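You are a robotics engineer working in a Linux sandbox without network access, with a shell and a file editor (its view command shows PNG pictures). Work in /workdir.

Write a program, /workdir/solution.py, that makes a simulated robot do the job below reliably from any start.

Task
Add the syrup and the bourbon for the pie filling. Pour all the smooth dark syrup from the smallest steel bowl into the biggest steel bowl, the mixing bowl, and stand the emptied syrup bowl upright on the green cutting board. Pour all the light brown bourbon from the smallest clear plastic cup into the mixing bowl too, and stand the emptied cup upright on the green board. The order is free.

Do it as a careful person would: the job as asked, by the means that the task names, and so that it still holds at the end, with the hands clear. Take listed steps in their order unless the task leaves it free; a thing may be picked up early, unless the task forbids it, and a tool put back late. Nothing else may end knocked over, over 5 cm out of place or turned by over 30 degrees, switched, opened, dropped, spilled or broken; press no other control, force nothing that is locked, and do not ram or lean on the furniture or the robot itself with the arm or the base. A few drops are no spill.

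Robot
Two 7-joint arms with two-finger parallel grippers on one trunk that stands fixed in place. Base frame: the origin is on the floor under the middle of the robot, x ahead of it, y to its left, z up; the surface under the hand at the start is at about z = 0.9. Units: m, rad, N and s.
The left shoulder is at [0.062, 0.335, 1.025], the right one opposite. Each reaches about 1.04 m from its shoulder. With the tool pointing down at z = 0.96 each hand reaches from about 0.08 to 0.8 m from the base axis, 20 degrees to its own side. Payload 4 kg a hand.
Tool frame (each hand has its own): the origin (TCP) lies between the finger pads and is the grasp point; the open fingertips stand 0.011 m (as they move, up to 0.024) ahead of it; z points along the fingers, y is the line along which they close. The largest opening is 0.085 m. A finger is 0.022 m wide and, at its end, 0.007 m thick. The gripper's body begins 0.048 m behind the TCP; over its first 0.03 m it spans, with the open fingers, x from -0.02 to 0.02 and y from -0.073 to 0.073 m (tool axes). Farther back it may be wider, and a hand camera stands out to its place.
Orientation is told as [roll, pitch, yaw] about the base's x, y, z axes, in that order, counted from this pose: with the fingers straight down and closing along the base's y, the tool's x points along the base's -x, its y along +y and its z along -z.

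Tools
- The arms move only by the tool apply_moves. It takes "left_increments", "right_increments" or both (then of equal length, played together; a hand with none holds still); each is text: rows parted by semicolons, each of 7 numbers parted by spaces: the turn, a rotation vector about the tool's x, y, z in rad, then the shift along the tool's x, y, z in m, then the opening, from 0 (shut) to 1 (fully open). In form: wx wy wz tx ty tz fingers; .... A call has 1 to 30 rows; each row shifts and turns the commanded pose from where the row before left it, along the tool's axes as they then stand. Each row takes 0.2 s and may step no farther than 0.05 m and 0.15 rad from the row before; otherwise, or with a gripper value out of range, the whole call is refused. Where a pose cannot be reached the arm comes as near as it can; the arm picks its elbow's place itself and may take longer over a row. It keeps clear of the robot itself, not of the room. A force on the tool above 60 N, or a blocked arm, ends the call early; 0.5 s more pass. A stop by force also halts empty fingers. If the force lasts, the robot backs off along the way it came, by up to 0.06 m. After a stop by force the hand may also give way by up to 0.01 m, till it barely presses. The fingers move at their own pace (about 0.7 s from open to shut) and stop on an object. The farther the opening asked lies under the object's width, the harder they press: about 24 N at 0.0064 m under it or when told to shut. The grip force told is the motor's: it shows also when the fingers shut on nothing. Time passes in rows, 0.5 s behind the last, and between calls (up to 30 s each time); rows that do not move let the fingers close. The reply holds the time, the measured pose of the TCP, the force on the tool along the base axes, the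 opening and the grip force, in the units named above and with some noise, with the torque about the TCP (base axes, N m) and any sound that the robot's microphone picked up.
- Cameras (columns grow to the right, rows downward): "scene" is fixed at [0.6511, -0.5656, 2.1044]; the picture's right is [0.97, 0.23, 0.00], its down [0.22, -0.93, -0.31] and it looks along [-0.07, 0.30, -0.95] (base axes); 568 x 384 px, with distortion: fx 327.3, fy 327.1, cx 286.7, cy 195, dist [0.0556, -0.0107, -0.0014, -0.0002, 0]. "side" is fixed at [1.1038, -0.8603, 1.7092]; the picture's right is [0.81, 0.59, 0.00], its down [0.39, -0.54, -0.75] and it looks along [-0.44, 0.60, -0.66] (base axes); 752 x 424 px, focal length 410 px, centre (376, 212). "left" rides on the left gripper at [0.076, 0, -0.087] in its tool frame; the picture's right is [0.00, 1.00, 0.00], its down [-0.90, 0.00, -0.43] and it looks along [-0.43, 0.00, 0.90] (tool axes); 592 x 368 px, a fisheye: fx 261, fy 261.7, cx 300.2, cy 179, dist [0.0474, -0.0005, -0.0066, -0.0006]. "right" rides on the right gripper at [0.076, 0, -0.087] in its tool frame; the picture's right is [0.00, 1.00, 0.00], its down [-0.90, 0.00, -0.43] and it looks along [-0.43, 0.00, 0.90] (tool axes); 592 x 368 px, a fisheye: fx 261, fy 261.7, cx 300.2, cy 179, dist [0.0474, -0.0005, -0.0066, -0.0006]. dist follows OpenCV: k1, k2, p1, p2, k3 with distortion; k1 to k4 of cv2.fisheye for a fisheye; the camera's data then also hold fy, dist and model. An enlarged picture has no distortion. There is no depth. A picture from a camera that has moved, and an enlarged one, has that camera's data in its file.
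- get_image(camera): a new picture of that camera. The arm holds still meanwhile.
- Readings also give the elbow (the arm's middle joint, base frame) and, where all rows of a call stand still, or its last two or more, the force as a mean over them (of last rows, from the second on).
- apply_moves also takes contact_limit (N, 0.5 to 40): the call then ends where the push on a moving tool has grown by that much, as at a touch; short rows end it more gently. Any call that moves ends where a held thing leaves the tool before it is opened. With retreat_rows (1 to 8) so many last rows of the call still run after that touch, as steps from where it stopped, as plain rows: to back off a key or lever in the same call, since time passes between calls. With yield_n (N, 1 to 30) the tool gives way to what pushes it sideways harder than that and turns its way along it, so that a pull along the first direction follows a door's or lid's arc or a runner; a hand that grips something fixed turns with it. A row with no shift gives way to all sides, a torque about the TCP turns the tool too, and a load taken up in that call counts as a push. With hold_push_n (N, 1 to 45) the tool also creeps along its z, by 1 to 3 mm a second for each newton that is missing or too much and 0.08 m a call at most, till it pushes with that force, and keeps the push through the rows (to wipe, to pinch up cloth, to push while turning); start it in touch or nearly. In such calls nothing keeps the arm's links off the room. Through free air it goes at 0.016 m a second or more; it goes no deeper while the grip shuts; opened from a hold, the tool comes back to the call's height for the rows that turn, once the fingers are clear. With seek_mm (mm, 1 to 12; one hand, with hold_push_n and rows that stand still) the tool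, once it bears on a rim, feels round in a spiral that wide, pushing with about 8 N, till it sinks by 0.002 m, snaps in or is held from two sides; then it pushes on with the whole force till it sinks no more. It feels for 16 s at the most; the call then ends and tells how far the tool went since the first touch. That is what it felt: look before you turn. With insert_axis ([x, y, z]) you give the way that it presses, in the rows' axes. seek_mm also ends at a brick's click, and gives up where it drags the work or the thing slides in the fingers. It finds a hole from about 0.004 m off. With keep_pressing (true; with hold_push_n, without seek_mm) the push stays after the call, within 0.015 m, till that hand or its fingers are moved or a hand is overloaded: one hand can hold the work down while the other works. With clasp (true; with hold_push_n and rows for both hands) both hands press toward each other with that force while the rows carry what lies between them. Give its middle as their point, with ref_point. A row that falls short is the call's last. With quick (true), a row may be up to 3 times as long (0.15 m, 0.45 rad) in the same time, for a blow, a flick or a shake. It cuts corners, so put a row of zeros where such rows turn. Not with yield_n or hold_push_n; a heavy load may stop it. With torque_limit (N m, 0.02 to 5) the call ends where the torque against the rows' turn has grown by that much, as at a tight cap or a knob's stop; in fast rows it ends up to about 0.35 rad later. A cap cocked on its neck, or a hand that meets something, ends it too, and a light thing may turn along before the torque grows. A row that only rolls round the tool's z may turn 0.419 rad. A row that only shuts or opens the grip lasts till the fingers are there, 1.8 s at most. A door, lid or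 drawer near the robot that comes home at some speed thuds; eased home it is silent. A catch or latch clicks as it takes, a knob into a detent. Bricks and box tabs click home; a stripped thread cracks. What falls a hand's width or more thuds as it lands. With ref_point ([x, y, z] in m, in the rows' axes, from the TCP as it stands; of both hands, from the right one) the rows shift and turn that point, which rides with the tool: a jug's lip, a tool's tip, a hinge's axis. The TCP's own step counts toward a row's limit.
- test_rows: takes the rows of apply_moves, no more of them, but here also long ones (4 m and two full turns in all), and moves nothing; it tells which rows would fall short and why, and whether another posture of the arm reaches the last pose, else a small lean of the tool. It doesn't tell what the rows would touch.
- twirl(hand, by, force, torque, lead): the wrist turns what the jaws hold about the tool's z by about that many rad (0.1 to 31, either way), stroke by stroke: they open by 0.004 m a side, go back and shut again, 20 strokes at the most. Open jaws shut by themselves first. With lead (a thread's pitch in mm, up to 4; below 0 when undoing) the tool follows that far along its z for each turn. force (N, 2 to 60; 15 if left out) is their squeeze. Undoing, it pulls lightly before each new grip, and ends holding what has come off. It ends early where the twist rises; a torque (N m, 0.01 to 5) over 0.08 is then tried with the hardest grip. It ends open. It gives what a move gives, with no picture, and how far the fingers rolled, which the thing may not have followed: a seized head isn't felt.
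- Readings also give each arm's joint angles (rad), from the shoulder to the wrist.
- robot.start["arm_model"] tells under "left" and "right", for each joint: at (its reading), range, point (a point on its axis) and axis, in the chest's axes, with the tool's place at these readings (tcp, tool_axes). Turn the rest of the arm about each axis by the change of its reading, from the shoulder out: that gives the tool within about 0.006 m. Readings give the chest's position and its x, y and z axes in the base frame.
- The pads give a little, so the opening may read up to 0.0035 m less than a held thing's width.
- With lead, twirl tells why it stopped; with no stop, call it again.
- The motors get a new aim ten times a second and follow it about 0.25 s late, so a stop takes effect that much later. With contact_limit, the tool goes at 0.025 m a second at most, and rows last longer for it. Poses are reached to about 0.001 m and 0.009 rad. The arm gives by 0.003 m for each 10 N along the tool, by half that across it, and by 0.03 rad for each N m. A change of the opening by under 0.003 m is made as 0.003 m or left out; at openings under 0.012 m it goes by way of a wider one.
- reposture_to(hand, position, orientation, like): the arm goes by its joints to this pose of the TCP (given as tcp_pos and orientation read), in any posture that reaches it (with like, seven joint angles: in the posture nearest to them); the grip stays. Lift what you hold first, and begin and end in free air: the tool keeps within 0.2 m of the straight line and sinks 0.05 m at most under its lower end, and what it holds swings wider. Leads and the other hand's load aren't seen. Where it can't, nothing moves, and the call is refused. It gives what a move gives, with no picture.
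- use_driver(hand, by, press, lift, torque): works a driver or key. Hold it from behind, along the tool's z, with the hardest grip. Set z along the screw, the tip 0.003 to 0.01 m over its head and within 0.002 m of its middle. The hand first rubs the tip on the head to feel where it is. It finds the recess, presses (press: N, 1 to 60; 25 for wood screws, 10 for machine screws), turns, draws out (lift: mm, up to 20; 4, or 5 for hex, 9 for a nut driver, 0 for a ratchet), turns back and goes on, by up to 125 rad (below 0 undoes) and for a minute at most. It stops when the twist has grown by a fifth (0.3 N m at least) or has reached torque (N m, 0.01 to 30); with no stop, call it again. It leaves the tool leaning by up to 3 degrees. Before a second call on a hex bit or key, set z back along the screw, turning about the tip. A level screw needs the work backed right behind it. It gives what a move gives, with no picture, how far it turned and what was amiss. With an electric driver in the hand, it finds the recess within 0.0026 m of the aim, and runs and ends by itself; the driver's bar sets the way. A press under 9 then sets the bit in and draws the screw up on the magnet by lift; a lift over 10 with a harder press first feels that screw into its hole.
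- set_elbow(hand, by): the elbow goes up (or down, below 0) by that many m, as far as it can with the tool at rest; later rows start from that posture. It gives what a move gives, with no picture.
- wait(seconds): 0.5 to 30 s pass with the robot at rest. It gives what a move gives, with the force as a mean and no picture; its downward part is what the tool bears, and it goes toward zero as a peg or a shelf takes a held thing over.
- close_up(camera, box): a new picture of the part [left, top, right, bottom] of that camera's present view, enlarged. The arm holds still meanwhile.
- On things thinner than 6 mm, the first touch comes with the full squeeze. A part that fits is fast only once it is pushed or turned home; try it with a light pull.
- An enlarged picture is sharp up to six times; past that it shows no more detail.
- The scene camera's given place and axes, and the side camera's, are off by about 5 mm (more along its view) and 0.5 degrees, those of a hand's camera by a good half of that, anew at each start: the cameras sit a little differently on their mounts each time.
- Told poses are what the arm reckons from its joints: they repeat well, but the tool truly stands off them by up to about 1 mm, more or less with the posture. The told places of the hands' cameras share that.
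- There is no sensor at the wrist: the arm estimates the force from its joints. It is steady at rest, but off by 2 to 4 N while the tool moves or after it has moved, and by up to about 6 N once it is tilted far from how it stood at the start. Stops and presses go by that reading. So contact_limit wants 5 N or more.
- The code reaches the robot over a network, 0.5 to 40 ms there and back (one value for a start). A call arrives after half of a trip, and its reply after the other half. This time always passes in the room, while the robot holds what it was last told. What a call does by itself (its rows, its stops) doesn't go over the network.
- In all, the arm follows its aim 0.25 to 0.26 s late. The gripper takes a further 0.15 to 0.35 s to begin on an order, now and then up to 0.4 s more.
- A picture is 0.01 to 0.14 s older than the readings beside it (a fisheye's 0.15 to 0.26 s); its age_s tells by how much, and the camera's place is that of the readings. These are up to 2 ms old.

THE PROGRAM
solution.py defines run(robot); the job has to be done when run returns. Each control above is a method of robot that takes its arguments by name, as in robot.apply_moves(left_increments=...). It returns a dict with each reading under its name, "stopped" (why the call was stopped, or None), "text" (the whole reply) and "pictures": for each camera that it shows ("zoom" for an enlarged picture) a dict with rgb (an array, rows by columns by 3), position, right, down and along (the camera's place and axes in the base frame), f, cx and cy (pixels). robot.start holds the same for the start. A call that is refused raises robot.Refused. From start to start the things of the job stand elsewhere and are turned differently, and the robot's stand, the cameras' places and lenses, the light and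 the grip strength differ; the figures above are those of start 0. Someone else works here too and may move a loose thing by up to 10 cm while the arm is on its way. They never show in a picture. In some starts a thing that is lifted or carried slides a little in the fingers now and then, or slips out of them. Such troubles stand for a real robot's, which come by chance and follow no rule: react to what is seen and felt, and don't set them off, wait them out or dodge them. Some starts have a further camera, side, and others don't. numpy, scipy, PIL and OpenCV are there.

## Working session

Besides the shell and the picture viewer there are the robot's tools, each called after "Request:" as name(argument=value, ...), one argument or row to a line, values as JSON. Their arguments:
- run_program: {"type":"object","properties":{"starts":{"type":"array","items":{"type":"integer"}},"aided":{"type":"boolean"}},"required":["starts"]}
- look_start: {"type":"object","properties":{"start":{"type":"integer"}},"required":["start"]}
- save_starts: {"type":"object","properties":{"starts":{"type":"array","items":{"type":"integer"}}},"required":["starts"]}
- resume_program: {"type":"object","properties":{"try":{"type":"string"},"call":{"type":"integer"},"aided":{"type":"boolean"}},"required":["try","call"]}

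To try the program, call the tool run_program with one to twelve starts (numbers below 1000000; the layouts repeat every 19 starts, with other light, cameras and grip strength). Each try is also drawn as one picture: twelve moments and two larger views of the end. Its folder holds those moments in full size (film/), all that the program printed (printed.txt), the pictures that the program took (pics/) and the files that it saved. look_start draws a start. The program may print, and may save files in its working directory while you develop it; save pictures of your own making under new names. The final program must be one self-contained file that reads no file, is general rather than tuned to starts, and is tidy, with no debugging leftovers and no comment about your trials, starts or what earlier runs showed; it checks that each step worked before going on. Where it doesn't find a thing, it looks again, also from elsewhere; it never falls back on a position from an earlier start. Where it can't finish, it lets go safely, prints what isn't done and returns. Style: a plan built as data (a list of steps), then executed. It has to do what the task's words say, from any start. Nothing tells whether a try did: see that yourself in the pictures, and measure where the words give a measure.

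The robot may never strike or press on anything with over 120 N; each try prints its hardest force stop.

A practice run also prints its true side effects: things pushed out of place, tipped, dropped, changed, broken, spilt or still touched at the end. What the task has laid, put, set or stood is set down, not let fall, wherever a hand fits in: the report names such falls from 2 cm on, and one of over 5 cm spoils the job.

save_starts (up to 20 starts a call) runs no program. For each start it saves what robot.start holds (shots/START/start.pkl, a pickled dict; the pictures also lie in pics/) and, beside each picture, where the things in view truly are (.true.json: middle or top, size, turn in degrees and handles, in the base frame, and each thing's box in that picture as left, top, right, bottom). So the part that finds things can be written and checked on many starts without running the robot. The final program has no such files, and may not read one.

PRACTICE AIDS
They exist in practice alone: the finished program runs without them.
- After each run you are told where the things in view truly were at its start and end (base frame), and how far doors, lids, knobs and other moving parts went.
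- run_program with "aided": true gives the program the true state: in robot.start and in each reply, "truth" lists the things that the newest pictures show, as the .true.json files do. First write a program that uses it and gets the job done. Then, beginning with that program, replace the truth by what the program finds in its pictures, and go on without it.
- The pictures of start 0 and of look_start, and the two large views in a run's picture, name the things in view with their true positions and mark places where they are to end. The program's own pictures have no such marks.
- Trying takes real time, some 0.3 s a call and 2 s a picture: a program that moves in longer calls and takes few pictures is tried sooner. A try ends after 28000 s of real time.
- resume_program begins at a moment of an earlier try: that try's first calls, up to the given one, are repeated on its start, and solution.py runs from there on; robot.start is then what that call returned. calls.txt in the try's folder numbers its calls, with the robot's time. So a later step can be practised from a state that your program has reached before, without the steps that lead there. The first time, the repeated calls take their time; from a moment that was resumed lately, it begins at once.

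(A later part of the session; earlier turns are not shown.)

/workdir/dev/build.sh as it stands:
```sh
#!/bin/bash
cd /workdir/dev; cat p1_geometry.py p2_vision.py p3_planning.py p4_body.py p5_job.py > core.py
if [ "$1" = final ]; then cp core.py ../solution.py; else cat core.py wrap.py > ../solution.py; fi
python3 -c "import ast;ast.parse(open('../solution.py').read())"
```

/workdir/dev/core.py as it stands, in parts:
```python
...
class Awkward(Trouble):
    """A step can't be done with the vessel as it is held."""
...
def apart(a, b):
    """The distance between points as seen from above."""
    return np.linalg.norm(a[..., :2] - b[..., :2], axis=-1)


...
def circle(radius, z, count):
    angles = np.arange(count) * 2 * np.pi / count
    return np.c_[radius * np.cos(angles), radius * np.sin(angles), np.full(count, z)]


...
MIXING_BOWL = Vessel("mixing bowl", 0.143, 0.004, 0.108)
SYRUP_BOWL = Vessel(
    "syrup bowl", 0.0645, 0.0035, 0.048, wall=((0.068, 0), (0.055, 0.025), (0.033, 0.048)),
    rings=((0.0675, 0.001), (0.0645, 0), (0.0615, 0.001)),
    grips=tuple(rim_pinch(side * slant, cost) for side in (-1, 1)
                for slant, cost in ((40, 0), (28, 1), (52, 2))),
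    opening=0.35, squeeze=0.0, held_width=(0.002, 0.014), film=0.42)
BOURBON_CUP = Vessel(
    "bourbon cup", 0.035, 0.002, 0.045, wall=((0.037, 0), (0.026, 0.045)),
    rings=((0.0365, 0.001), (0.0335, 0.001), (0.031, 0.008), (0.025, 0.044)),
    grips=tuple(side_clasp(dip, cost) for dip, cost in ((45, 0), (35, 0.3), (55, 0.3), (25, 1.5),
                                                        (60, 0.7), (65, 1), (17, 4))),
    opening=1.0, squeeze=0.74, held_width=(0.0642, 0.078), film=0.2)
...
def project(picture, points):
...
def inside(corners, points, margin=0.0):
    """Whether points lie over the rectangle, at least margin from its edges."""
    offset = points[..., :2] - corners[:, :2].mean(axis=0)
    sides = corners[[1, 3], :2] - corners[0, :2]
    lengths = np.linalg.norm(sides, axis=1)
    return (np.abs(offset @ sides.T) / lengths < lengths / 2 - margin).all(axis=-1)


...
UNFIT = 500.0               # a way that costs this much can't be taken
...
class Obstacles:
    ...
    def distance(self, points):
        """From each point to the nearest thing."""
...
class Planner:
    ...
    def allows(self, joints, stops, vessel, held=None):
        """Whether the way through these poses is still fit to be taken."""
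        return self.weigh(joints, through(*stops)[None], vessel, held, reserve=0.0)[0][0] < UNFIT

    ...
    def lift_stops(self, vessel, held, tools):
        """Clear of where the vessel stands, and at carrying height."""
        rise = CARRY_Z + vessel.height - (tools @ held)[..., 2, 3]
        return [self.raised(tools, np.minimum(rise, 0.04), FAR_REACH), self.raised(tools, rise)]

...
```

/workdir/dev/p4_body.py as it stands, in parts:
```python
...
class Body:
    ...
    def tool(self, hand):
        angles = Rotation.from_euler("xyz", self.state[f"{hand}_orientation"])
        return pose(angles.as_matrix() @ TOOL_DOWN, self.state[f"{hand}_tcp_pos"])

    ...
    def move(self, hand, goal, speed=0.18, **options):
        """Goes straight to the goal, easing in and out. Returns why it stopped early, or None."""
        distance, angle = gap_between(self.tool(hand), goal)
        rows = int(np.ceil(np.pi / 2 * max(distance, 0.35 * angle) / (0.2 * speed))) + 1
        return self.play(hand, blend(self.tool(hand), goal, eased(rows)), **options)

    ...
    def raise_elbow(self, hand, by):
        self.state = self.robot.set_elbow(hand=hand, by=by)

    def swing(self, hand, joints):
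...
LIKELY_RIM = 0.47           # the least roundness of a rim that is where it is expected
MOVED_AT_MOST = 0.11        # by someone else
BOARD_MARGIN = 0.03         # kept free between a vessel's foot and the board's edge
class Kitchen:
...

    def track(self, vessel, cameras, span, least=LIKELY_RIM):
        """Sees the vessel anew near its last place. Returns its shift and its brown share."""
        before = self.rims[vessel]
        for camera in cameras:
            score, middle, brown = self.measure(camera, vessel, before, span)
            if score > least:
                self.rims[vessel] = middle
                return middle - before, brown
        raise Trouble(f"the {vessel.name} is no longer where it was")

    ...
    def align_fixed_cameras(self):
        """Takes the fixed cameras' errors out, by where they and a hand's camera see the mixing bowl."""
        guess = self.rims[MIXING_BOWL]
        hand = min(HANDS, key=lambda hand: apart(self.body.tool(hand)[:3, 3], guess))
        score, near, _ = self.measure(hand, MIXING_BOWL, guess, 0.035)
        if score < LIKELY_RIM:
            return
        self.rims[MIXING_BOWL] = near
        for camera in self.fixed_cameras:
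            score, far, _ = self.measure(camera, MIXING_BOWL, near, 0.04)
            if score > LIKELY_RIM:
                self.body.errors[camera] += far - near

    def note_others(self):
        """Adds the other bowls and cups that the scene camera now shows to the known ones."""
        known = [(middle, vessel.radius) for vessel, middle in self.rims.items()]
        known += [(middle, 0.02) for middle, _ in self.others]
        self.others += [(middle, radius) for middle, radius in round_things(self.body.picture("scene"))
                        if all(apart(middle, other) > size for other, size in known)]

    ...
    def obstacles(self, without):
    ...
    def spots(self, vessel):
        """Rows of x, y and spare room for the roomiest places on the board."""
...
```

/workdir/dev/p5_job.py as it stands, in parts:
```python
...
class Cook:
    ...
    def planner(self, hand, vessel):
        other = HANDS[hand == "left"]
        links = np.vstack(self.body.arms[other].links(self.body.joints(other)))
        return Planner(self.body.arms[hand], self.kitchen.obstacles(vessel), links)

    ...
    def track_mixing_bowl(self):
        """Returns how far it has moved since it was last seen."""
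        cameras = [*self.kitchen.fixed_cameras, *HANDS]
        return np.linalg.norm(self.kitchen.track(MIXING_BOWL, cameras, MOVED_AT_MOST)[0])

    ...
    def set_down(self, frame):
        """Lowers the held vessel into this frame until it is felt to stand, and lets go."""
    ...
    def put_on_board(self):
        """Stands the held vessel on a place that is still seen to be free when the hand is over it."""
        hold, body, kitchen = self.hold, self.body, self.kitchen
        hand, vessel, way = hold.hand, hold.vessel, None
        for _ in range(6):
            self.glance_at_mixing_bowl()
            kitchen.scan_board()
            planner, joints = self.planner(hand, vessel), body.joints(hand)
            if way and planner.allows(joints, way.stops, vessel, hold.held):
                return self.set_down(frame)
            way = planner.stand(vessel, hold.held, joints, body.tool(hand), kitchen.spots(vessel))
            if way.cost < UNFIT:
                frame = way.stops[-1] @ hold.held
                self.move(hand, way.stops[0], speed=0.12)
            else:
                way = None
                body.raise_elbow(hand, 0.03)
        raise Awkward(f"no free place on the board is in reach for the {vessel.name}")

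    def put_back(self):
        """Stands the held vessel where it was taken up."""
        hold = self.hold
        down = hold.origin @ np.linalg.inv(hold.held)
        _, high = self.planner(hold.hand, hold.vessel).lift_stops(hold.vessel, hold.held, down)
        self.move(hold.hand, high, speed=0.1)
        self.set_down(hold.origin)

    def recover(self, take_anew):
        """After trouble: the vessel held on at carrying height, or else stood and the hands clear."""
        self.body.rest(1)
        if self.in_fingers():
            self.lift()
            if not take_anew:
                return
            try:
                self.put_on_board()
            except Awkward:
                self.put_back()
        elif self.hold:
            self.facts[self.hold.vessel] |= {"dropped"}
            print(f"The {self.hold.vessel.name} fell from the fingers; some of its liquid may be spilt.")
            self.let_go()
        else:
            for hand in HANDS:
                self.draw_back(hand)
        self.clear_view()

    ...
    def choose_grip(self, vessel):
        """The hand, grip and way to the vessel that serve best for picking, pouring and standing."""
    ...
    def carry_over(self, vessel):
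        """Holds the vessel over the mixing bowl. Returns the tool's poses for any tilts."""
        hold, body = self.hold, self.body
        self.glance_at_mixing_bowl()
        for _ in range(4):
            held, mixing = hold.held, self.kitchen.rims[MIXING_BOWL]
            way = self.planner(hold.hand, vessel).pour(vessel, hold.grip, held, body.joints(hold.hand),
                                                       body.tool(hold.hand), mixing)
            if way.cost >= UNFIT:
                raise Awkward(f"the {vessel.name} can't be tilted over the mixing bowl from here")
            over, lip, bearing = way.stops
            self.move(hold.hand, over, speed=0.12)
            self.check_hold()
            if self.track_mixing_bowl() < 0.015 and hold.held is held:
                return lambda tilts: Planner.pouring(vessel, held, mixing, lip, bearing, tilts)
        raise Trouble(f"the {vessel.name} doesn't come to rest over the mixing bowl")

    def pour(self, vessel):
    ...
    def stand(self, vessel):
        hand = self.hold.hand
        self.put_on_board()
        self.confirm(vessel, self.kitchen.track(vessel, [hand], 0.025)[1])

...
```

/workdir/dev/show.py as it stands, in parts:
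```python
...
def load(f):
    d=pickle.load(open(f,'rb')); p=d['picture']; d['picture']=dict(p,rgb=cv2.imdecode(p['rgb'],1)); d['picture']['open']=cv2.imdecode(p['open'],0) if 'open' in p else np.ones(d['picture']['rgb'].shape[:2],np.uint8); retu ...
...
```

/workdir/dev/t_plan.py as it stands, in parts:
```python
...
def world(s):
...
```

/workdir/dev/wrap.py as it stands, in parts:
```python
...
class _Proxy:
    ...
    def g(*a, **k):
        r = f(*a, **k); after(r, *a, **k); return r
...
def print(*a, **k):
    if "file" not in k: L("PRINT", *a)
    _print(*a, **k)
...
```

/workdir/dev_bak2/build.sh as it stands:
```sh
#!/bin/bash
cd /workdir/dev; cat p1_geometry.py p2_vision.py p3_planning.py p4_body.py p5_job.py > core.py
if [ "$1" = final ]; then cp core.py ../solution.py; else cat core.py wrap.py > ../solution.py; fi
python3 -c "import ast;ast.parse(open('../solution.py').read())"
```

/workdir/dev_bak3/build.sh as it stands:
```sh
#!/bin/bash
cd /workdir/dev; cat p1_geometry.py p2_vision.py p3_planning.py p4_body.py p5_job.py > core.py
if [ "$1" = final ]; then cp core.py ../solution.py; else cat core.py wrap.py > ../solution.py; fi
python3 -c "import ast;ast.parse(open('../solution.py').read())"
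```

```bash
cd /workdir; for s in 50 52 39; do echo == $s; grep -h "way \|grip \|PRINT\|call \|NOT ALL\|REFUSED\|elbow\|FAKE\|drift\|TRUTH\|held" runs/022_start$s/log.txt | cut -c1-210 | tail -34; done
```

```text
== 50
 232.7 way stand cost 755.4 q [-0.34, -0.52, -1.69, 1.81, -2.54, -1.49, 1.31] [ 0.318 -0.137  0.948] [ 0.84 -0.35 -0.42]
 234.7   call 157 set_elbow None [('right hand out of reach, approached as far as the arm can', 'row 1')]
 234.7 elbow right 0.03 [-0.5, 0.55, -0.13, 1.57, -1.0, 1.52, 2.15] [0.2479, -0.439, 1.385]
 234.7 PRINT Trouble in the step 'stand the bourbon cup on the board': no free place on the board is in reach for the bourbon cup.
 238.0 way stand cost 755.5 q [-0.16, -0.56, -1.6, 1.84, -2.58, -1.51, 1.34] [ 0.286 -0.137  0.948] [ 0.86 -0.29 -0.42]
 239.6   call 163 set_elbow None [('right hand out of reach, approached as far as the arm can', 'row 1')]
 239.6 elbow right 0.03 [-0.5, 0.55, -0.13, 1.57, -1.0, 1.52, 2.15] [0.2479, -0.439, 1.385]
 239.6 way stand cost 755.5 q [-0.16, -0.56, -1.6, 1.84, -2.58, -1.51, 1.34] [ 0.286 -0.137  0.948] [ 0.86 -0.29 -0.42]
 240.9   call 166 set_elbow None [('right hand out of reach, approached as far as the arm can', 'row 1')]
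 240.9 elbow right 0.03 [-0.5, 0.55, -0.13, 1.57, -1.0, 1.52, 2.15] [0.2479, -0.439, 1.385]
 240.9 way stand cost 755.5 q [-0.16, -0.56, -1.6, 1.84, -2.58, -1.51, 1.34] [ 0.286 -0.137  0.948] [ 0.86 -0.29 -0.42]
 242.2   call 169 set_elbow None [('right hand out of reach, approached as far as the arm can', 'row 1')]
 242.2 elbow right 0.03 [-0.5, 0.55, -0.13, 1.57, -1.0, 1.52, 2.15] [0.2479, -0.439, 1.385]
 242.2 way stand cost 755.5 q [-0.16, -0.56, -1.6, 1.84, -2.58, -1.51, 1.34] [ 0.286 -0.137  0.948] [ 0.86 -0.29 -0.42]
 243.6   call 172 set_elbow None [('right hand out of reach, approached as far as the arm can', 'row 1')]
 243.6 elbow right 0.03 [-0.5, 0.55, -0.13, 1.57, -1.0, 1.52, 2.15] [0.2479, -0.439, 1.385]
 243.6 way stand cost 755.5 q [-0.16, -0.56, -1.6, 1.84, -2.58, -1.51, 1.34] [ 0.286 -0.137  0.948] [ 0.86 -0.29 -0.42]
 244.9   call 175 set_elbow None [('right hand out of reach, approached as far as the arm can', 'row 1')]
 244.9 elbow right 0.03 [-0.5, 0.55, -0.13, 1.57, -1.0, 1.52, 2.15] [0.2479, -0.439, 1.385]
 244.9 way stand cost 755.5 q [-0.16, -0.56, -1.6, 1.84, -2.58, -1.51, 1.34] [ 0.286 -0.137  0.948] [ 0.86 -0.29 -0.42]
 246.3   call 178 set_elbow None [('right hand out of reach, approached as far as the arm can', 'row 1')]
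 246.3 elbow right 0.03 [-0.5, 0.55, -0.13, 1.57, -1.0, 1.52, 2.15] [0.2479, -0.439, 1.385]
 257.8 held 182 bourbon cup score 0.59 w (0.0663, 13.6) lean exp 0 est 6 true 0 exp-true [0.1, -1.3, -0.5] est-true [-1.4, -2.0, 1.2] brown 0.00 gap 1 mm 6 deg
 262.9   call 184 apply_moves stopped in row 16 (right hand): touch []
 275.6 grip bourbon cup right 1 cost 3.7 [ 0.81  0.14 -0.57] [0.13, 0.73, -0.1, 0.81, 0.11, 0.64, -0.05]
 306.7 held 213 bourbon cup score 0.57 w (0.0659, 9.2) lean exp 0 est 2 true 0 exp-true [-1.9, -1.3, 0.0] est-true [0.3, -0.9, 0.2] brown 0.00 gap 3 mm 2 deg
 306.7 way stand cost 0.8 q [2.62, 0.63, 1.63, 1.65, 0.33, 1.6, -1.62] [ 0.302 -0.154  0.948] [ 0.64 -0.51 -0.57]
 321.4 drift 220 right [2.52, 0.7, 1.75, 2.0, 0.28, 1.14, -1.53] -> [2.31, 0.65, 1.27, 2.17, 0.41, 0.96, -1.99] pred [2.38, 0.85, 1.52, 2.17, 0.14, 0.9, -1.64]
 321.4 held 221 bourbon cup score 0.62 w (0.0659, 8.8) lean exp 0 est 3 true 0 exp-true [-1.3, 0.6, 2.6] est-true [0.4, -0.8, 2.7] brown 0.00 gap 3 mm 4 deg
 325.9   call 223 apply_moves stopped in row 13 (right hand): touch []
 325.9 drift 223 right [2.27, 0.63, 1.2, 2.18, 0.44, 0.96, -2.05] -> [2.14, 0.61, 0.98, 2.21, 0.53, 0.93, -2.24] pred [2.2, 0.73, 1.12, 2.22, 0.39, 0.84, -2.09]
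 330.5 drift 226 right [2.14, 0.61, 0.98, 2.21, 0.52, 0.93, -2.24] -> [2.16, 0.48, 0.77, 2.03, 0.52, 1.3, -2.32] pred [2.29, 0.54, 0.97, 2.03, 0.45, 1.24, -2.21]
 343.6 PRINT The job is done.
 343.6 end; real 942 s, cpu 54 s {'get_image': [34, 45.5], 'close_up': [95, 169.8], 'apply_moves': [59, 438.1], 'reposture_to': [20, 133.1], 'wait': [16, 42.7], 'set_elbow': [12, 41.5]}
== 52
  16.6 grip syrup bowl left 0 cost 0.1 [ 0.69 -0.08 -0.72] [0.17, 0.46, -0.09, 1.15, 0.17, 0.78, 0.33]
  41.1   TRUTH moved syrup bowl [0.881, 0.215, 0.924] -> [0.879, 0.211, 0.926] 2
  50.0 held 32 syrup bowl score 0.76 w (0.0048, 23.9) lean exp 0 est 0 true 1 exp-true [-3.7, 4.1, 1.4] est-true [-1.9, 3.9, -2.6] brown 0.31 gap 4 mm 0 deg
  50.0 FAKE mixing [60.4, 79.7, 0.0]
  50.0 way pour cost 3.0 q [0.69, 0.33, -0.41, 1.57, 0.27, 0.51, 0.33] 15.0 24.0
  59.2 held 36 syrup bowl score 0.71 w (0.0048, 24.2) lean exp 0 est 1 true 2 exp-true [0.8, 5.5, 2.4] est-true [4.3, 2.4, -7.9] brown 0.36 gap 11 mm 0 deg
  59.2 way pour cost 2.8 q [0.7, 0.38, -0.54, 1.52, 0.24, 0.52, 0.46] 15.0 12.0
  61.5 held 39 syrup bowl score 0.60 w (0.0048, 23.7) lean exp 0 est 0 true 2 exp-true [1.9, 6.0, 2.2] est-true [4.2, 3.9, -6.2] brown 0.31 gap 9 mm 0 deg
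  77.4 held 44 syrup bowl score 0.68 w (0.0048, 23.4) lean exp 112 est 113 true 110 exp-true [-3.0, 5.8, -0.4] est-true [1.1, 5.5, -0.9] brown 0.02 gap 4 mm 4 deg
  83.7 held 46 syrup bowl score 0.56 w (0.0048, 23.9) lean exp 0 est 0 true 3 exp-true [0.7, 6.3, -1.2] est-true [0.8, 5.9, -1.6] brown 0.00 gap 0 mm 0 deg
  83.7 way stand cost 0.7 q [-0.17, 0.64, -1.44, 1.38, -0.06, 1.31, 1.69] [ 0.215 -0.138  0.967] [-0.46 -0.52 -0.72]
  93.7 held 53 syrup bowl score 0.66 w (0.0048, 23.4) lean exp 0 est 4 true 3 exp-true [6.0, 3.1, -0.6] est-true [0.1, 0.9, -1.8] brown 0.02 gap 3 mm 4 deg
  98.4   call 55 apply_moves stopped in row 15 (left hand): touch []
 112.8 FAKE bourbon cup [49.3, -56.5, 0.0]
 112.8 grip bourbon cup left 1 cost 0.4 [ 0.76 -0.31 -0.57] [0.33, 0.63, -0.11, 1.0, 0.11, 0.56, -0.06]
 126.6 PRINT Trouble in the step 'pick up the bourbon cup': the bourbon cup is no longer where it was.
 133.8 grip bourbon cup left 0 cost 0.1 [ 0.66 -0.24 -0.71] [0.31, 0.58, -0.06, 0.96, 0.04, 0.82, -0.01]
 167.0 held 102 bourbon cup score 0.71 w (0.0673, 8.1) lean exp 0 est 1 true 0 exp-true [-5.0, 1.3, -0.8] est-true [-2.1, 0.3, 0.5] brown 0.40 gap 3 mm 1 deg
 167.0 FAKE mixing [64.3, -76.6, 0.0]
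 167.0 way pour cost 546.2 q [1.18, 1.24, 0.62, 0.03, 0.03, 1.71, -0.94] 45.0 36.0
 167.0 PRINT Trouble in the step 'pour the bourbon into the mixing bowl': the bourbon cup can't be tilted over the mixing bowl from here.
 170.8 way stand cost 0.3 q [0.85, 0.54, -0.6, 1.1, 0.1, 0.82, 0.28] [ 0.252 -0.443  0.948] [-0.01 -0.7  -0.71]
 186.4 held 114 bourbon cup score 0.69 w (0.0673, 8.3) lean exp 0 est 2 true 0 exp-true [0.3, 4.6, -0.5] est-true [-0.8, 1.0, 1.3] brown 0.00 gap 4 mm 2 deg
 191.2   call 116 apply_moves stopped in row 15 (left hand): touch []
 205.2 grip bourbon cup left 2 cost 0.6 [-0.02 -0.57 -0.82] [1.08, 0.61, -0.32, 0.81, -0.0, 1.16, 0.32]
 240.7 held 149 bourbon cup score 0.69 w (0.0673, 8.5) lean exp 0 est 3 true 0 exp-true [0.2, 2.8, -0.2] est-true [-0.6, 0.8, 0.9] brown 0.00 gap 3 mm 3 deg
 240.7 way pour cost 3.6 q [1.34, 0.8, 0.33, 0.69, 0.27, 1.32, -1.01] 45.0 36.0
 249.1 held 153 bourbon cup score 0.67 w (0.0673, 8.3) lean exp 0 est 9 true 0 exp-true [-2.2, 0.7, -0.4] est-true [-2.5, 0.7, 1.1] brown 0.40 gap 2 mm 9 deg
 265.1 held 158 bourbon cup score 0.35 w (0.0673, 8.4) lean exp 112 est 113 true 112 exp-true [-0.0, 1.5, 2.6] est-true [2.0, 2.1, -1.1] brown 0.00 gap 4 mm 1 deg
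 271.4 held 160 bourbon cup score 0.60 w (0.0673, 8.4) lean exp 0 est 0 true 0 exp-true [-3.0, 0.5, -0.8] est-true [-1.7, 0.3, 0.5] brown 0.06 gap 2 mm 0 deg
 271.4 way stand cost 0.4 q [1.05, 0.62, -0.34, 0.81, 0.02, 1.15, 0.29] [ 0.268 -0.427  0.949] [ 0.   -0.57 -0.82]
 283.3 held 168 bourbon cup score 0.58 w (0.0673, 8.5) lean exp 0 est 1 true 0 exp-true [-0.2, 3.0, -0.0] est-true [-1.3, 0.6, 0.5] brown 0.00 gap 3 mm 0 deg
 288.3   call 170 apply_moves stopped in row 16 (left hand): touch []
 303.1 PRINT The job is done.
== 39
  50.9 held 32 syrup bowl score 0.77 w (0.0036, 29.1) lean exp 0 est 2 true 1 exp-true [-4.5, 4.1, 4.1] est-true [-1.7, 2.2, 1.9] brown 0.39 gap 3 mm 2 deg
  50.9 FAKE mixing [59.9, 3.7, 0.0]
  50.9 way pour cost 3.1 q [1.06, 0.6, -0.05, 1.1, 0.34, 0.72, 0.07] 15.0 36.0
  60.9 held 36 syrup bowl score 0.74 w (0.0032, 28.3) lean exp 0 est 0 true 2 exp-true [-4.7, 5.8, 13.5] est-true [0.3, 4.0, -1.9] brown 0.42 gap 16 mm 0 deg
  60.9 way pour cost 3.3 q [0.98, 0.44, -0.2, 1.33, 0.28, 0.63, 0.25] 15.0 24.0
  63.3 held 39 syrup bowl score 0.73 w (0.0032, 28.7) lean exp 0 est 1 true 2 exp-true [1.7, 3.7, -2.1] est-true [3.4, 2.7, -3.3] brown 0.43 gap 2 mm 1 deg
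  79.2 held 44 syrup bowl score 0.67 w (0.0028, 28.0) lean exp 112 est 113 true 111 exp-true [-6.1, -0.1, 1.1] est-true [3.9, 6.8, -1.7] brown 0.00 gap 13 mm 4 deg
  85.5 held 46 syrup bowl score 0.57 w (0.0032, 28.0) lean exp 3 est 4 true 4 exp-true [-1.1, 2.1, 17.0] est-true [-5.2, 9.4, 25.1] brown 0.00 gap 9 mm 8 deg
  85.5 way stand cost 0.7 q [0.61, 0.57, -0.79, 1.08, 0.04, 1.0, 1.11] [ 0.28  -0.373  0.97 ] [-0.11 -0.64 -0.76]
  93.6   call 52 apply_moves stopped in row 11 (left hand): the held thing left the tool; the commanded pose is now the measured one []
  93.6 PRINT Trouble in the step 'stand the syrup bowl on the board': the left hand didn't get there: stopped in row 11 (left hand): the held thing left the tool; the commanded pose is now the measured one.
  95.1 PRINT The syrup bowl fell from the fingers; some of its liquid may be spilt.
 108.0 grip syrup bowl left 1 cost 1.5 [-0.04 -0.56 -0.83] [0.91, 0.58, -0.41, 0.87, -0.02, 1.18, 1.1]
 133.7   TRUTH moved syrup bowl [0.337, -0.417, 0.939] -> [0.332, -0.416, 0.939] 1
 142.0 held 82 syrup bowl score 0.70 w (0.0043, 30.7) lean exp 0 est 1 true 1 exp-true [4.1, 0.2, -0.1] est-true [3.2, -1.4, -2.0] brown 0.00 gap 4 mm 1 deg
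 142.0 way stand cost 0.5 q [0.83, 0.6, -0.47, 0.85, -0.05, 1.23, 1.23] [ 0.294 -0.367  0.966] [-0.09 -0.55 -0.83]
 147.5 held 89 syrup bowl score 0.73 w (0.0043, 29.9) lean exp 0 est 1 true 1 exp-true [4.4, -0.4, -0.5] est-true [3.5, -1.9, -2.3] brown 0.00 gap 3 mm 1 deg
 152.6   call 91 apply_moves stopped in row 16 (left hand): touch []
 166.0 FAKE bourbon cup [-10.9, -22.5, 0.0]
 166.0 grip bourbon cup right 4 cost 2.8 [ 0.48  0.14 -0.87] [0.46, 0.58, -0.0, 0.79, 0.1, 1.25, -0.18]
 201.1 held 121 bourbon cup score 0.65 w (0.0664, 13.7) lean exp 0 est 4 true 0 exp-true [-0.7, -1.1, -0.4] est-true [2.4, -0.9, 1.9] brown 0.41 gap 3 mm 4 deg
 201.1 FAKE mixing [-53.0, -28.2, 0.0]
 201.1 way pour cost 5.4 q [-0.68, 0.46, -0.6, 1.33, -0.26, 1.53, 1.79] 25.0 120.0
 209.2 held 125 bourbon cup score 0.67 w (0.0664, 13.4) lean exp 1 est 4 true 1 exp-true [-1.1, -2.0, -0.7] est-true [-0.7, 1.5, 0.6] brown 0.41 gap 3 mm 4 deg
 209.2 way pour cost 3.2 q [-0.5, 0.55, -0.51, 1.16, -0.26, 1.56, 1.72] 25.0 120.0
 211.3 held 128 bourbon cup score 0.66 w (0.0664, 13.4) lean exp 0 est 3 true 0 exp-true [-1.3, -2.3, -0.4] est-true [-1.2, 1.2, 2.2] brown 0.39 gap 4 mm 3 deg
 227.2 held 133 bourbon cup score 0.34 w (0.0664, 13.6) lean exp 112 est 111 true 112 exp-true [-1.2, -1.8, 1.9] est-true [-0.7, 0.3, -1.3] brown 0.00 gap 4 mm 0 deg
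 233.5 held 135 bourbon cup score 0.57 w (0.0664, 10.7) lean exp 1 est 1 true 1 exp-true [-0.4, -1.0, -0.8] est-true [-0.5, 0.1, 1.6] brown 0.00 gap 3 mm 1 deg
 233.5 way stand cost 0.7 q [-0.97, -0.84, -0.88, 1.61, -0.31, 1.68, -0.75] [ 0.305 -0.202  0.949] [ 0.34 -0.36 -0.87]
 246.8 drift 139 right [-0.5, 0.55, -0.52, 1.17, -0.25, 1.54, 1.71] -> [-0.94, -0.72, -1.03, 1.88, -0.22, 1.32, -0.85] pred [-1.09, -0.9, -0.92, 1.88, -0.4, 1.4, -0.59]
 250.1 drift 142 right [-0.94, -0.72, -1.03, 1.88, -0.22, 1.32, -0.85] -> [-0.98, -0.71, -1.29, 2.13, -0.26, 1.0, -1.0] pred [-1.01, -0.8, -1.23, 2.13, -0.36, 1.04, -0.86]
 250.1 held 143 bourbon cup score 0.53 w (0.0664, 10.6) lean exp 0 est 2 true 1 exp-true [0.1, 0.4, -1.5] est-true [0.6, -0.7, 0.5] brown 0.00 gap 3 mm 2 deg
 255.1   call 145 apply_moves stopped in row 16 (right hand): touch []
 265.7 PRINT The job is done.
```

```bash
cd /workdir; grep -h "way \|grip \|FAKE\|drift\|elbow" runs/022_start50/log.txt | cut -c1-210 | head -22; ls runs/022_start50/*board.pkl | tr '\n' ' '; cd dev; cat > t_50.py <<'E'
from t_why import *
import glob
c,T=world(12); k=c.kitchen; v=BOURBON_CUP
pl=pickle.load(open('../runs/022_start50/plays.pkl','rb'))
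fs=sorted(glob.glob('../runs/022_start50/*board.pkl')); d=pickle.load(open([f for f in fs if int(f.split('/')[-1][2:5])>=138][0],'rb')); print(d['n'])
k.corners,k.slim,k.bulky,k.others=d['corners'],d['slim'],d['bulky'],d['others']; k.rims={x:d['rims'][x.name] for x in (MIXING_BOWL,SYRUP_BOWL)}; print(k.rims,k.others)
for h,q0,p,q,r in pl: 
    if h=='right': print(q.round(2),p[-1][:3,3].round(3),p[-1][:3,2].round(2))
E
python3 t_50.py
```

```text
  24.2 FAKE syrup bowl [-32.3, 67.7, 0.0]
  24.2 grip syrup bowl left 0 cost 0.1 [ 0.69 -0.08 -0.72] [-0.23, 0.24, -0.3, 1.47, 0.02, 0.67, 0.58]
  49.9 grip syrup bowl left 3 cost 0.1 [ 0.69 -0.04 -0.72] [-0.17, 0.33, -0.15, 1.34, -0.04, 0.71, -0.39]
  78.1 FAKE mixing [57.6, 16.7, 0.0]
  78.1 way pour cost 2.9 q [0.4, 0.43, -0.24, 1.39, 0.1, 0.56, -0.5] -15.0 240.0
  84.9 way pour cost 3.2 q [0.22, 0.58, -0.49, 1.2, -0.14, 0.74, 0.09] -15.0 216.0
 110.1 way stand cost 0.4 q [1.62, 0.22, 0.16, 1.48, 0.61, 0.95, -1.54] [ 0.323 -0.262  0.966] [ 0.54 -0.43 -0.72]
 144.7 FAKE bourbon cup [-20.5, 51.0, 0.0]
 144.7 grip bourbon cup right 1 cost 1.2 [ 0.8   0.18 -0.57] [0.18, 0.71, -0.1, 0.86, 0.11, 0.62, -0.06]
 159.8 grip bourbon cup right 3 cost 4.8 [ 0.82  0.39 -0.42] [-0.27, 0.78, -0.6, 0.99, -0.13, 0.4, 0.6]
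 192.6 FAKE mixing [13.5, -26.8, 0.0]
 192.6 way pour cost 3.2 q [-1.07, 1.0, -1.33, 1.45, -0.19, 1.16, 1.53] 25.0 108.0
 199.4 way pour cost 2.9 q [-1.07, 0.97, -1.35, 1.55, -0.21, 1.07, 1.52] 25.0 108.0
 223.3 way stand cost 770.2 q [-2.92, 0.86, -1.75, 1.82, -0.29, 1.31, 1.49] [ 0.294 -0.555  0.948] [ 0.88  0.23 -0.42]
 225.5 elbow right 0.03 [-1.06, 0.91, -1.26, 1.55, -0.31, 1.09, 1.61] [0.2121, -0.6211, 1.289]
 225.5 way stand cost 760.9 q [-1.34, -0.36, -2.92, 1.61, -2.34, -1.92, 0.92] [ 0.318 -0.138  0.948] [ 0.72 -0.55 -0.42]
 227.2 elbow right 0.03 [-1.02, 0.82, -1.12, 1.55, -0.45, 1.14, 1.73] [0.211, -0.594, 1.315]
 227.2 way stand cost 757.3 q [-1.12, -0.19, -2.87, 1.84, -2.28, -1.82, 0.91] [ 0.318 -0.137  0.948] [ 0.84 -0.35 -0.42]
 229.0 elbow right 0.03 [-0.93, 0.72, -0.9, 1.56, -0.63, 1.22, 1.88] [0.2161, -0.554, 1.3449]
 229.0 way stand cost 769.5 q [-2.49, 0.23, -0.6, 1.83, -0.79, 1.8, 2.22] [ 0.294 -0.555  0.948] [ 0.88  0.23 -0.42]
 231.1 elbow right 0.03 [-0.74, 0.6, -0.52, 1.56, -0.85, 1.37, 2.04] [0.2301, -0.4929, 1.3739]
 231.1 way stand cost 760.2 q [-0.97, -0.77, -1.86, 1.39, -2.77, -1.8, 1.39] [ 0.302 -0.154  0.948] [ 0.54 -0.72 -0.42]
runs/022_start50/d_009_board.pkl runs/022_start50/d_019_board.pkl runs/022_start50/d_039_board.pkl runs/022_start50/d_070_board.pkl runs/022_start50/d_073_board.pkl runs/022_start50/d_093_board.pkl runs/022_start50/d_110_board.pkl runs/022_start50/d_141_board.pkl runs/022_start50/d_144_board.pkl runs/022_start50/d_147_board.pkl runs/022_start50/d_150_board.pkl runs/022_start50/d_153_board.pkl runs/022_start50/d_156_board.pkl runs/022_start50/d_162_board.pkl runs/022_start50/d_165_board.pkl runs/022_start50/d_168_board.pkl runs/022_start50/d_171_board.pkl runs/022_start50/d_174_board.pkl runs/022_start50/d_177_board.pkl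 runs/022_start50/d_197_board.pkl runs/022_start50/d_215_board.pkl runs/022_start50/d_219_board.pkl runs/022_start50/d_231_board.pkl runs/022_start50/d_235_board.pkl 141
{Vessel(name='mixing bowl', rim=0.143, bead=0.004, height=0.108, wall=(), rings=(), grips=(), opening=1.0, squeeze=0.0, held_width=(), film=0.0): array([ 0.52355655, -0.2022258 ,  1.022     ]), Vessel(name='syrup bowl', rim=0.0645, bead=0.0035, height=0.048, wall=((0.068, 0), (0.055, 0.025), (0.033, 0.048)), rings=((0.0675, 0.001), (0.0645, 0), (0.0615, 0.001)), grips=(Grip(tool=array([[-2.19846310e-01, -9.39692621e-01,  2.62002630e-01,
        -6.30239495e-02],
       [-7.66044443e-01,  2.77555756e-17, -6.42787610e-01,
         3.73880169e-03],
       [ 6.04022774e-01, -3.42020143e-01, -7.19846310e-01,
         4.18701692e-03],
       [ 0.00000000e+00,  0.00000000e+00,  0.00000000e+00,
         1.00000000e+00]]), lips=(np.float64(0.0), np.float64(0.2617993877991494), np.float64(0.5235987755982988), np.float64(0.7853981633974483)), cost=0), Grip(tool=array([[-0.16056873, -0.93969262,  0.30198586, -0.06333149],
       [-0.88294759,  0.        , -0.46947156,  0.00284727],
       [ 0.44115896, -0.34202014, -0.82969934,  0.00503199],
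       [ 0.        ,  0.        ,  0.        ,  1.        ]]), lips=(np.float64(0.0), np.float64(0.2617993877991494), np.float64(0.5235987755982988), np.float64(0.7853981633974483)), cost=1), Grip(tool=array([[-0.26951555, -0.93969262,  0.21056863, -0.0623359 ],
       [-0.61566148,  0.        , -0.78801075,  0.00312817],
       [ 0.74048789, -0.34202014, -0.57853255,  0.0022966 ],
       [ 0.        ,  0.        ,  0.        ,  1.        ]]), lips=(np.float64(0.0), np.float64(0.2617993877991494), np.float64(0.5235987755982988), np.float64(0.7853981633974483)), cost=2), Grip(tool=array([[-2.19846310e-01,  9.39692621e-01,  2.62002630e-01,
        -6.30239495e-02],
       [ 7.66044443e-01,  2.77555756e-17,  6.42787610e-01,
        -3.73880169e-03],
       [ 6.04022774e-01,  3.42020143e-01, -7.19846310e-01,
         4.18701692e-03],
       [ 0.00000000e+00,  0.00000000e+00,  0.00000000e+00,
         1.00000000e+00]]), lips=(np.float64(-0.0), np.float64(-0.2617993877991494), np.float64(-0.5235987755982988), np.float64(-0.7853981633974483)), cost=0), Grip(tool=array([[-0.16056873,  0.93969262,  0.30198586, -0.06333149],
       [ 0.88294759,  0.        ,  0.46947156, -0.00284727],
       [ 0.44115896,  0.34202014, -0.82969934,  0.00503199],
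       [ 0.        ,  0.        ,  0.        ,  1.        ]]), lips=(np.float64(-0.0), np.float64(-0.2617993877991494), np.float64(-0.5235987755982988), np.float64(-0.7853981633974483)), cost=1), Grip(tool=array([[-0.26951555,  0.93969262,  0.21056863, -0.0623359 ],
       [ 0.61566148,  0.        ,  0.78801075, -0.00312817],
       [ 0.74048789,  0.34202014, -0.57853255,  0.0022966 ],
       [ 0.        ,  0.        ,  0.        ,  1.        ]]), lips=(np.float64(-0.0), np.float64(-0.2617993877991494), np.float64(-0.5235987755982988), np.float64(-0.7853981633974483)), cost=2)), opening=0.35, squeeze=0.0, held_width=(0.002, 0.014), film=0.42): array([ 0.31149324, -0.32425479,  0.962     ])} [(array([0.406, 0.016, 0.956]), np.float64(0.084)), (array([0.516, 0.244, 0.956]), np.float64(0.08)), (array([0.436, 0.406, 0.956]), np.float64(0.088)), (array([0.558, 0.05 , 0.976]), np.float64(0.058)), (array([0.66 , 0.114, 0.976]), np.float64(0.058)), (array([ 0.142, -0.326,  0.976]), 0.058)]
[-0.3   1.1  -0.74  1.12 -0.05  0.04  0.78] [ 0.93  -0.203  0.97 ] [ 0.82  0.39 -0.42]
[-0.12  1.28 -0.65  0.71 -0.05  0.2   0.75] [ 1.001 -0.17   0.934] [ 0.82  0.39 -0.42]
[-0.1   1.23 -0.61  0.68 -0.06  0.27  0.7 ] [ 1.    -0.17   0.974] [ 0.82  0.39 -0.42]
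[-0.1   1.02 -0.52  0.73 -0.07  0.39  0.57] [ 0.969 -0.172  1.091] [ 0.82  0.39 -0.42]
[-1.08  1.06 -1.42  1.45 -0.08  1.15  1.45] [ 0.555 -0.277  1.091] [ 0.11  0.9  -0.42]
[-1.08  1.03 -1.44  1.55 -0.1   1.06  1.44] [ 0.54  -0.247  1.091] [ 0.11  0.9  -0.42]
[ 0.19  0.44 -0.82  1.75  1.22  1.51  0.51] [ 0.529 -0.214  1.08 ] [ 0.58 -0.55 -0.6 ]
[-1.08  0.99 -1.4   1.55 -0.16  1.06  1.48] [ 0.54  -0.247  1.091] [ 0.11  0.9  -0.42]
[ 0.13  0.96  0.23  0.76 -1.13  0.55  1.09] [ 0.969 -0.172  1.091] [ 0.82  0.39 -0.42]
[ 0.09  1.16  0.11  0.71 -1.26  0.43  1.31] [ 1.    -0.17   0.974] [ 0.82  0.39 -0.42]
[ 0.06  1.21  0.03  0.71 -1.3   0.39  1.43] [ 1.    -0.17   0.924] [ 0.82  0.39 -0.42]
[-0.11  0.99 -0.26  1.13 -1.56  0.27  1.94] [ 0.931 -0.204  0.97 ] [ 0.82  0.4  -0.42]
[ 0.08  0.81  0.21  0.81 -1.01  0.64  0.98] [ 0.931 -0.204  1.17 ] [ 0.82  0.39 -0.42]
[ 0.14  0.94 -0.06  1.    0.16  0.25 -0.12] [ 0.932 -0.179  0.983] [ 0.81  0.14 -0.57]
[ 0.14  1.2  -0.09  0.58  0.15  0.4  -0.07] [ 0.999 -0.171  0.934] [ 0.81  0.14 -0.57]
[ 0.14  1.17 -0.1   0.52  0.14  0.49 -0.05] [ 0.999 -0.171  0.974] [ 0.81  0.14 -0.57]
[ 0.13  0.9  -0.11  0.74  0.14  0.55 -0.07] [ 0.941 -0.18   1.091] [ 0.81  0.14 -0.57]
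[ 2.52  0.7   1.75  2.    0.28  1.14 -1.53] [ 0.302 -0.154  1.091] [ 0.64 -0.51 -0.57]
[ 2.31  0.65  1.27  2.17  0.41  0.96 -1.99] [ 0.302 -0.154  0.988] [ 0.64 -0.51 -0.57]
[ 2.14  0.61  0.98  2.21  0.53  0.93 -2.24] [ 0.302 -0.154  0.938] [ 0.64 -0.51 -0.57]
[ 2.16  0.48  0.77  2.03  0.52  1.3  -2.32] [ 0.248 -0.111  1.   ] [ 0.65 -0.5  -0.58]
[ 2.24  0.2   0.78  1.71  0.67  1.8  -2.11] [ 0.248 -0.11   1.17 ] [ 0.65 -0.5  -0.58]
```

```bash
cd /workdir/dev; ls ../runs/022_start50/pics | head -8; python3 - <<'E'
import cv2,json,numpy as np,glob
from core import *
fs=sorted(glob.glob('../runs/022_start50/pics/*scene.png')); f=fs[4]; print(f)
im=cv2.imread(f); j=json.load(open(f[:-4]+'.json')); j={k:(np.array(v) if isinstance(v,list) else v) for k,v in j.items()}
im=cv2.resize(im,None,fx=2,fy=2,interpolation=cv2.INTER_CUBIC)
for p in project(j,circle(.058,.976,30)+[.142,-.326,0])*2: cv2.circle(im,tuple(int(x) for x in p),1,(0,0,255),-1)
cv2.imwrite('v.png',im)
E
```

```text
000_left.json
000_left.png
000_right.json
000_right.png
000_scene.json
000_scene.png
000_side.json
000_side.png
../runs/022_start50/pics/015_scene.png
```

View /workdir/dev/v.png

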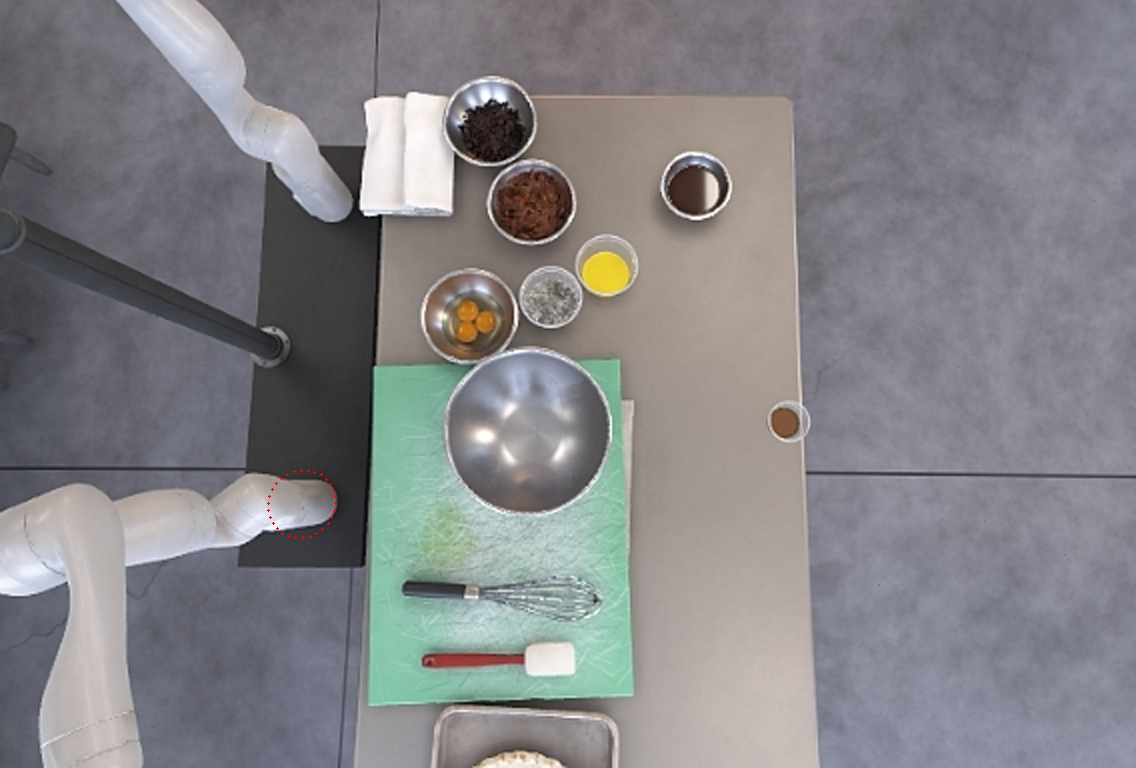

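```bash
cd /workdir/dev; python3 - <<'E'
def sub(f,a,b,n=1):
    s=open(f).read(); assert s.count(a)>=1,(f,a); open(f,'w').write(s.replace(a,b) if n==0 else s.replace(a,b,n))
sub('p4_body.py','''        self.state = self.robot.set_elbow(hand=hand, by=by)
''','''        """Returns whether it could rise at all."""
        before = self.state[f"{hand}_elbow"][2]
        self.state = self.robot.set_elbow(hand=hand, by=by)
        return self.state[f"{hand}_elbow"][2] > before + 0.005
''')
s=open('p5_job.py').read()
a=s.index('            if way and planner.allows'); b=s.index('        raise Awkward(f"no free place')
s=s[:a]+'''            if way and way.cost < UNFIT and planner.allows(joints, way.stops, vessel, hold.held):
                return self.set_down(way.stops[-1] @ hold.held)
            way = planner.stand(vessel, hold.held, joints, body.tool(hand), kitchen.spots(vessel))
            if way.cost < UNFIT:
                self.move(hand, way.stops[0], speed=0.12)
            elif not body.raise_elbow(hand, 0.04):
                break
'''+s[b:]
open('p5_job.py','w').write(s)
sub('p4_body.py','''        known += [(middle, 0.02) for middle, _ in self.others]
''','''        known += [(middle, 0.02) for middle, _ in self.others]
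        known += [(arm.shoulder, 0.15) for arm in self.body.arms.values()]
''')
sub('p4_body.py','''    def track(self, vessel, cameras, span, least=LIKELY_RIM):''','''    def track(self, vessel, cameras, span):''')
sub('p4_body.py','''            if score > least:
                self.rims[vessel] = middle
                return middle - before, brown
''','''            if score > LIKELY_RIM:
                self.rims[vessel] = middle
                return middle - before, brown
            if score > PART_OF_RIM and apart(middle, before) < 0.08 * span:
                return np.zeros(3), brown
''')
sub('p4_body.py','''MOVED_AT_MOST = ''','''PART_OF_RIM = 0.22          # the least roundness of a mostly hidden rim that is just where it was
MOVED_AT_MOST = ''')
sub('p5_job.py','''    def put_back(self):
        """Stands the held vessel where it was taken up."""
        hold = self.hold
        down = hold.origin @ np.linalg.inv(hold.held)
        _, high = self.planner(hold.hand, hold.vessel).lift_stops(hold.vessel, hold.held, down)
        self.move(hold.hand, high, speed=0.1)
        self.set_down(hold.origin)
''','''    def carry_back(self):
        """Holds the vessel over the place where it was taken up."""
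        hold = self.hold
        down = hold.origin @ np.linalg.inv(hold.held)
        _, high = self.planner(hold.hand, hold.vessel).lift_stops(hold.vessel, hold.held, down)
        self.move(hold.hand, high, speed=0.1)
''')
sub('p5_job.py','''                self.put_back()
''','''                self.carry_back()
                self.set_down(self.hold.origin)
''')
sub('p5_job.py','''            if self.track_mixing_bowl() < 0.015 and hold.held is held:
''','''            try:
                moved = self.track_mixing_bowl()
            except Trouble:
                self.carry_back()
                moved = self.track_mixing_bowl()
                self.move(hold.hand, over, speed=0.12)
            if moved < 0.015 and hold.held is held:
''')
E
./build.sh
cat > t_moved.py <<'E'
from t_plan import *
rng=np.random.default_rng(int(sys.argv[1]))
for s in map(int,sys.argv[1:]):
  for v,n in ((SYRUP_BOWL,'syrup bowl'),(BOURBON_CUP,'portion cup')):
    o=[]
    while len(o)<4:
        c,T=world(s); k=c.kitchen; m=k.rims[MIXING_BOWL]
        k.rims[BOURBON_CUP]=np.r_[T['portion cup']['centre'][:2],.945]; k.rims[SYRUP_BOWL]=np.r_[T['syrup bowl']['centre'][:2],.948]
        if v is BOURBON_CUP: k.rims[SYRUP_BOWL]=np.r_[m[:2]+[-.19,-.16],.962]
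        a=rng.uniform(0,6.28); p=k.rims[v]+rng.uniform(.05,.1)*np.array([np.cos(a),np.sin(a),0]); k.rims[v]=p
        gap=k.obstacles(v).distance(np.r_[p[:2],0.9])-v.radius
        if gap<0.015 or p[0]>m[0]+0.48 or inside(k.corners,p,-0.04): continue
        try: h,g,w=c.choose_grip(v); 
        except Trouble: o.append('FAIL(%.2f %.2f gap %.0f)'%(p[0],p[1],gap*1e3)); continue
        P=c.planner(h,v); held=np.linalg.inv(g.tool); po=P.pour(v,g,held,w.last_joints,w.stops[-1],m); st=P.stand(v,held,po.last_joints,po.stops[0],k.spots(v))
        o.append('%.0f/%.0f/%.0f'%(w.cost,po.cost,st.cost))
    print(s,v.name,*o,flush=True)
E
python3 t_moved.py $(seq 0 9) > a.txt 2>&1 & python3 t_moved.py $(seq 10 18) > b.txt 2>&1; wait; cat a.txt b.txt
```

```text
0 syrup bowl 0/3/1 0/3/0 0/3/1 0/3/0
0 bourbon cup 0/3/0 2/3/1 9/3/1 0/3/1
1 syrup bowl 0/3/0 0/3/0 0/3/0 0/3/0
1 bourbon cup 0/3/0 12/3/1 7/3/1 1/3/1
2 syrup bowl 0/3/1 0/3/1 0/3/1 0/3/1
2 bourbon cup 1/4/0 0/3/0 0/3/0 0/3/1
3 syrup bowl 0/3/0 0/3/0 0/3/0 1/3/0
3 bourbon cup 5/3/1 0/3/0 0/3/1 1/3/1
4 syrup bowl 0/3/2 0/3/2 0/3/2 0/3/2
4 bourbon cup 0/3/5 0/3/5 4/3/1 0/3/5
5 syrup bowl 0/3/0 0/3/0 0/3/0 0/3/0
5 bourbon cup 0/3/1 1/3/9 0/3/6 3/3/6
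6 syrup bowl 0/3/0 0/3/0 0/3/0 0/3/0
6 bourbon cup 1/3/1 2/3/1 0/3/1 0/3/1
7 syrup bowl 0/3/0 0/3/0 2/3/0 0/3/0
7 bourbon cup 0/3/1 1/3/1 1/3/1 0/3/0
8 syrup bowl 0/3/0 0/3/0 0/3/0 0/3/0
8 bourbon cup 3/3/2 1/3/1 1/3/1 0/3/2
9 syrup bowl 0/3/2 0/3/2 0/3/2 0/3/2
9 bourbon cup 1/5/3 0/4/1 0/4/1 0/4/1
10 syrup bowl 0/3/0 0/3/0 0/3/1 0/3/1
10 bourbon cup 0/3/0 6/3/1 0/3/0 7/3/1
11 syrup bowl 0/3/0 0/3/0 0/3/0 0/3/0
11 bourbon cup 2/3/1 0/3/1 0/3/1 2/4/6
12 syrup bowl 0/3/0 0/3/0 0/3/0 0/3/0
12 bourbon cup 1/3/8 0/3/6 0/3/6 0/3/8
13 syrup bowl 0/3/0 0/3/0 0/3/0 0/3/0
13 bourbon cup 1/4/1 0/3/1 1/3/3 1/3/2
14 syrup bowl 1/3/1 0/3/1 0/3/1 0/3/1
14 bourbon cup 0/3/0 1/3/0 1/3/0 0/3/0
15 syrup bowl 0/3/2 0/3/2 0/3/2 0/3/2
15 bourbon cup 0/3/5 3/3/1 0/3/2 1/3/5
16 syrup bowl 0/3/1 0/3/0 0/3/0 0/3/1
16 bourbon cup 1/3/3 0/3/1 2/3/3 8/3/1
17 syrup bowl 0/3/2 0/3/2 0/3/2 0/3/2
17 bourbon cup 0/4/1 0/3/5 0/4/1 0/4/1
18 syrup bowl 0/3/0 0/3/0 2/3/0 0/3/0
18 bourbon cup 0/3/1 0/3/5 1/3/1 1/3/1
```

```bash
cd /workdir/dev; ./build.sh; cat wrap2.py >> ../solution.py; python3 -c "import ast;ast.parse(open('../solution.py').read())"; rm -rf ../dev_bak3; cp -r ../dev ../dev_bak3; grep -n "PART_OF_RIM\|carry_back" ../solution.py
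```

```text
860:PART_OF_RIM = 0.22          # the least roundness of a mostly hidden rim that is just where it was
899:            if score > PART_OF_RIM and apart(middle, before) < 0.08 * span:
1140:    def carry_back(self):
1157:                self.carry_back()
1267:                self.carry_back()
```

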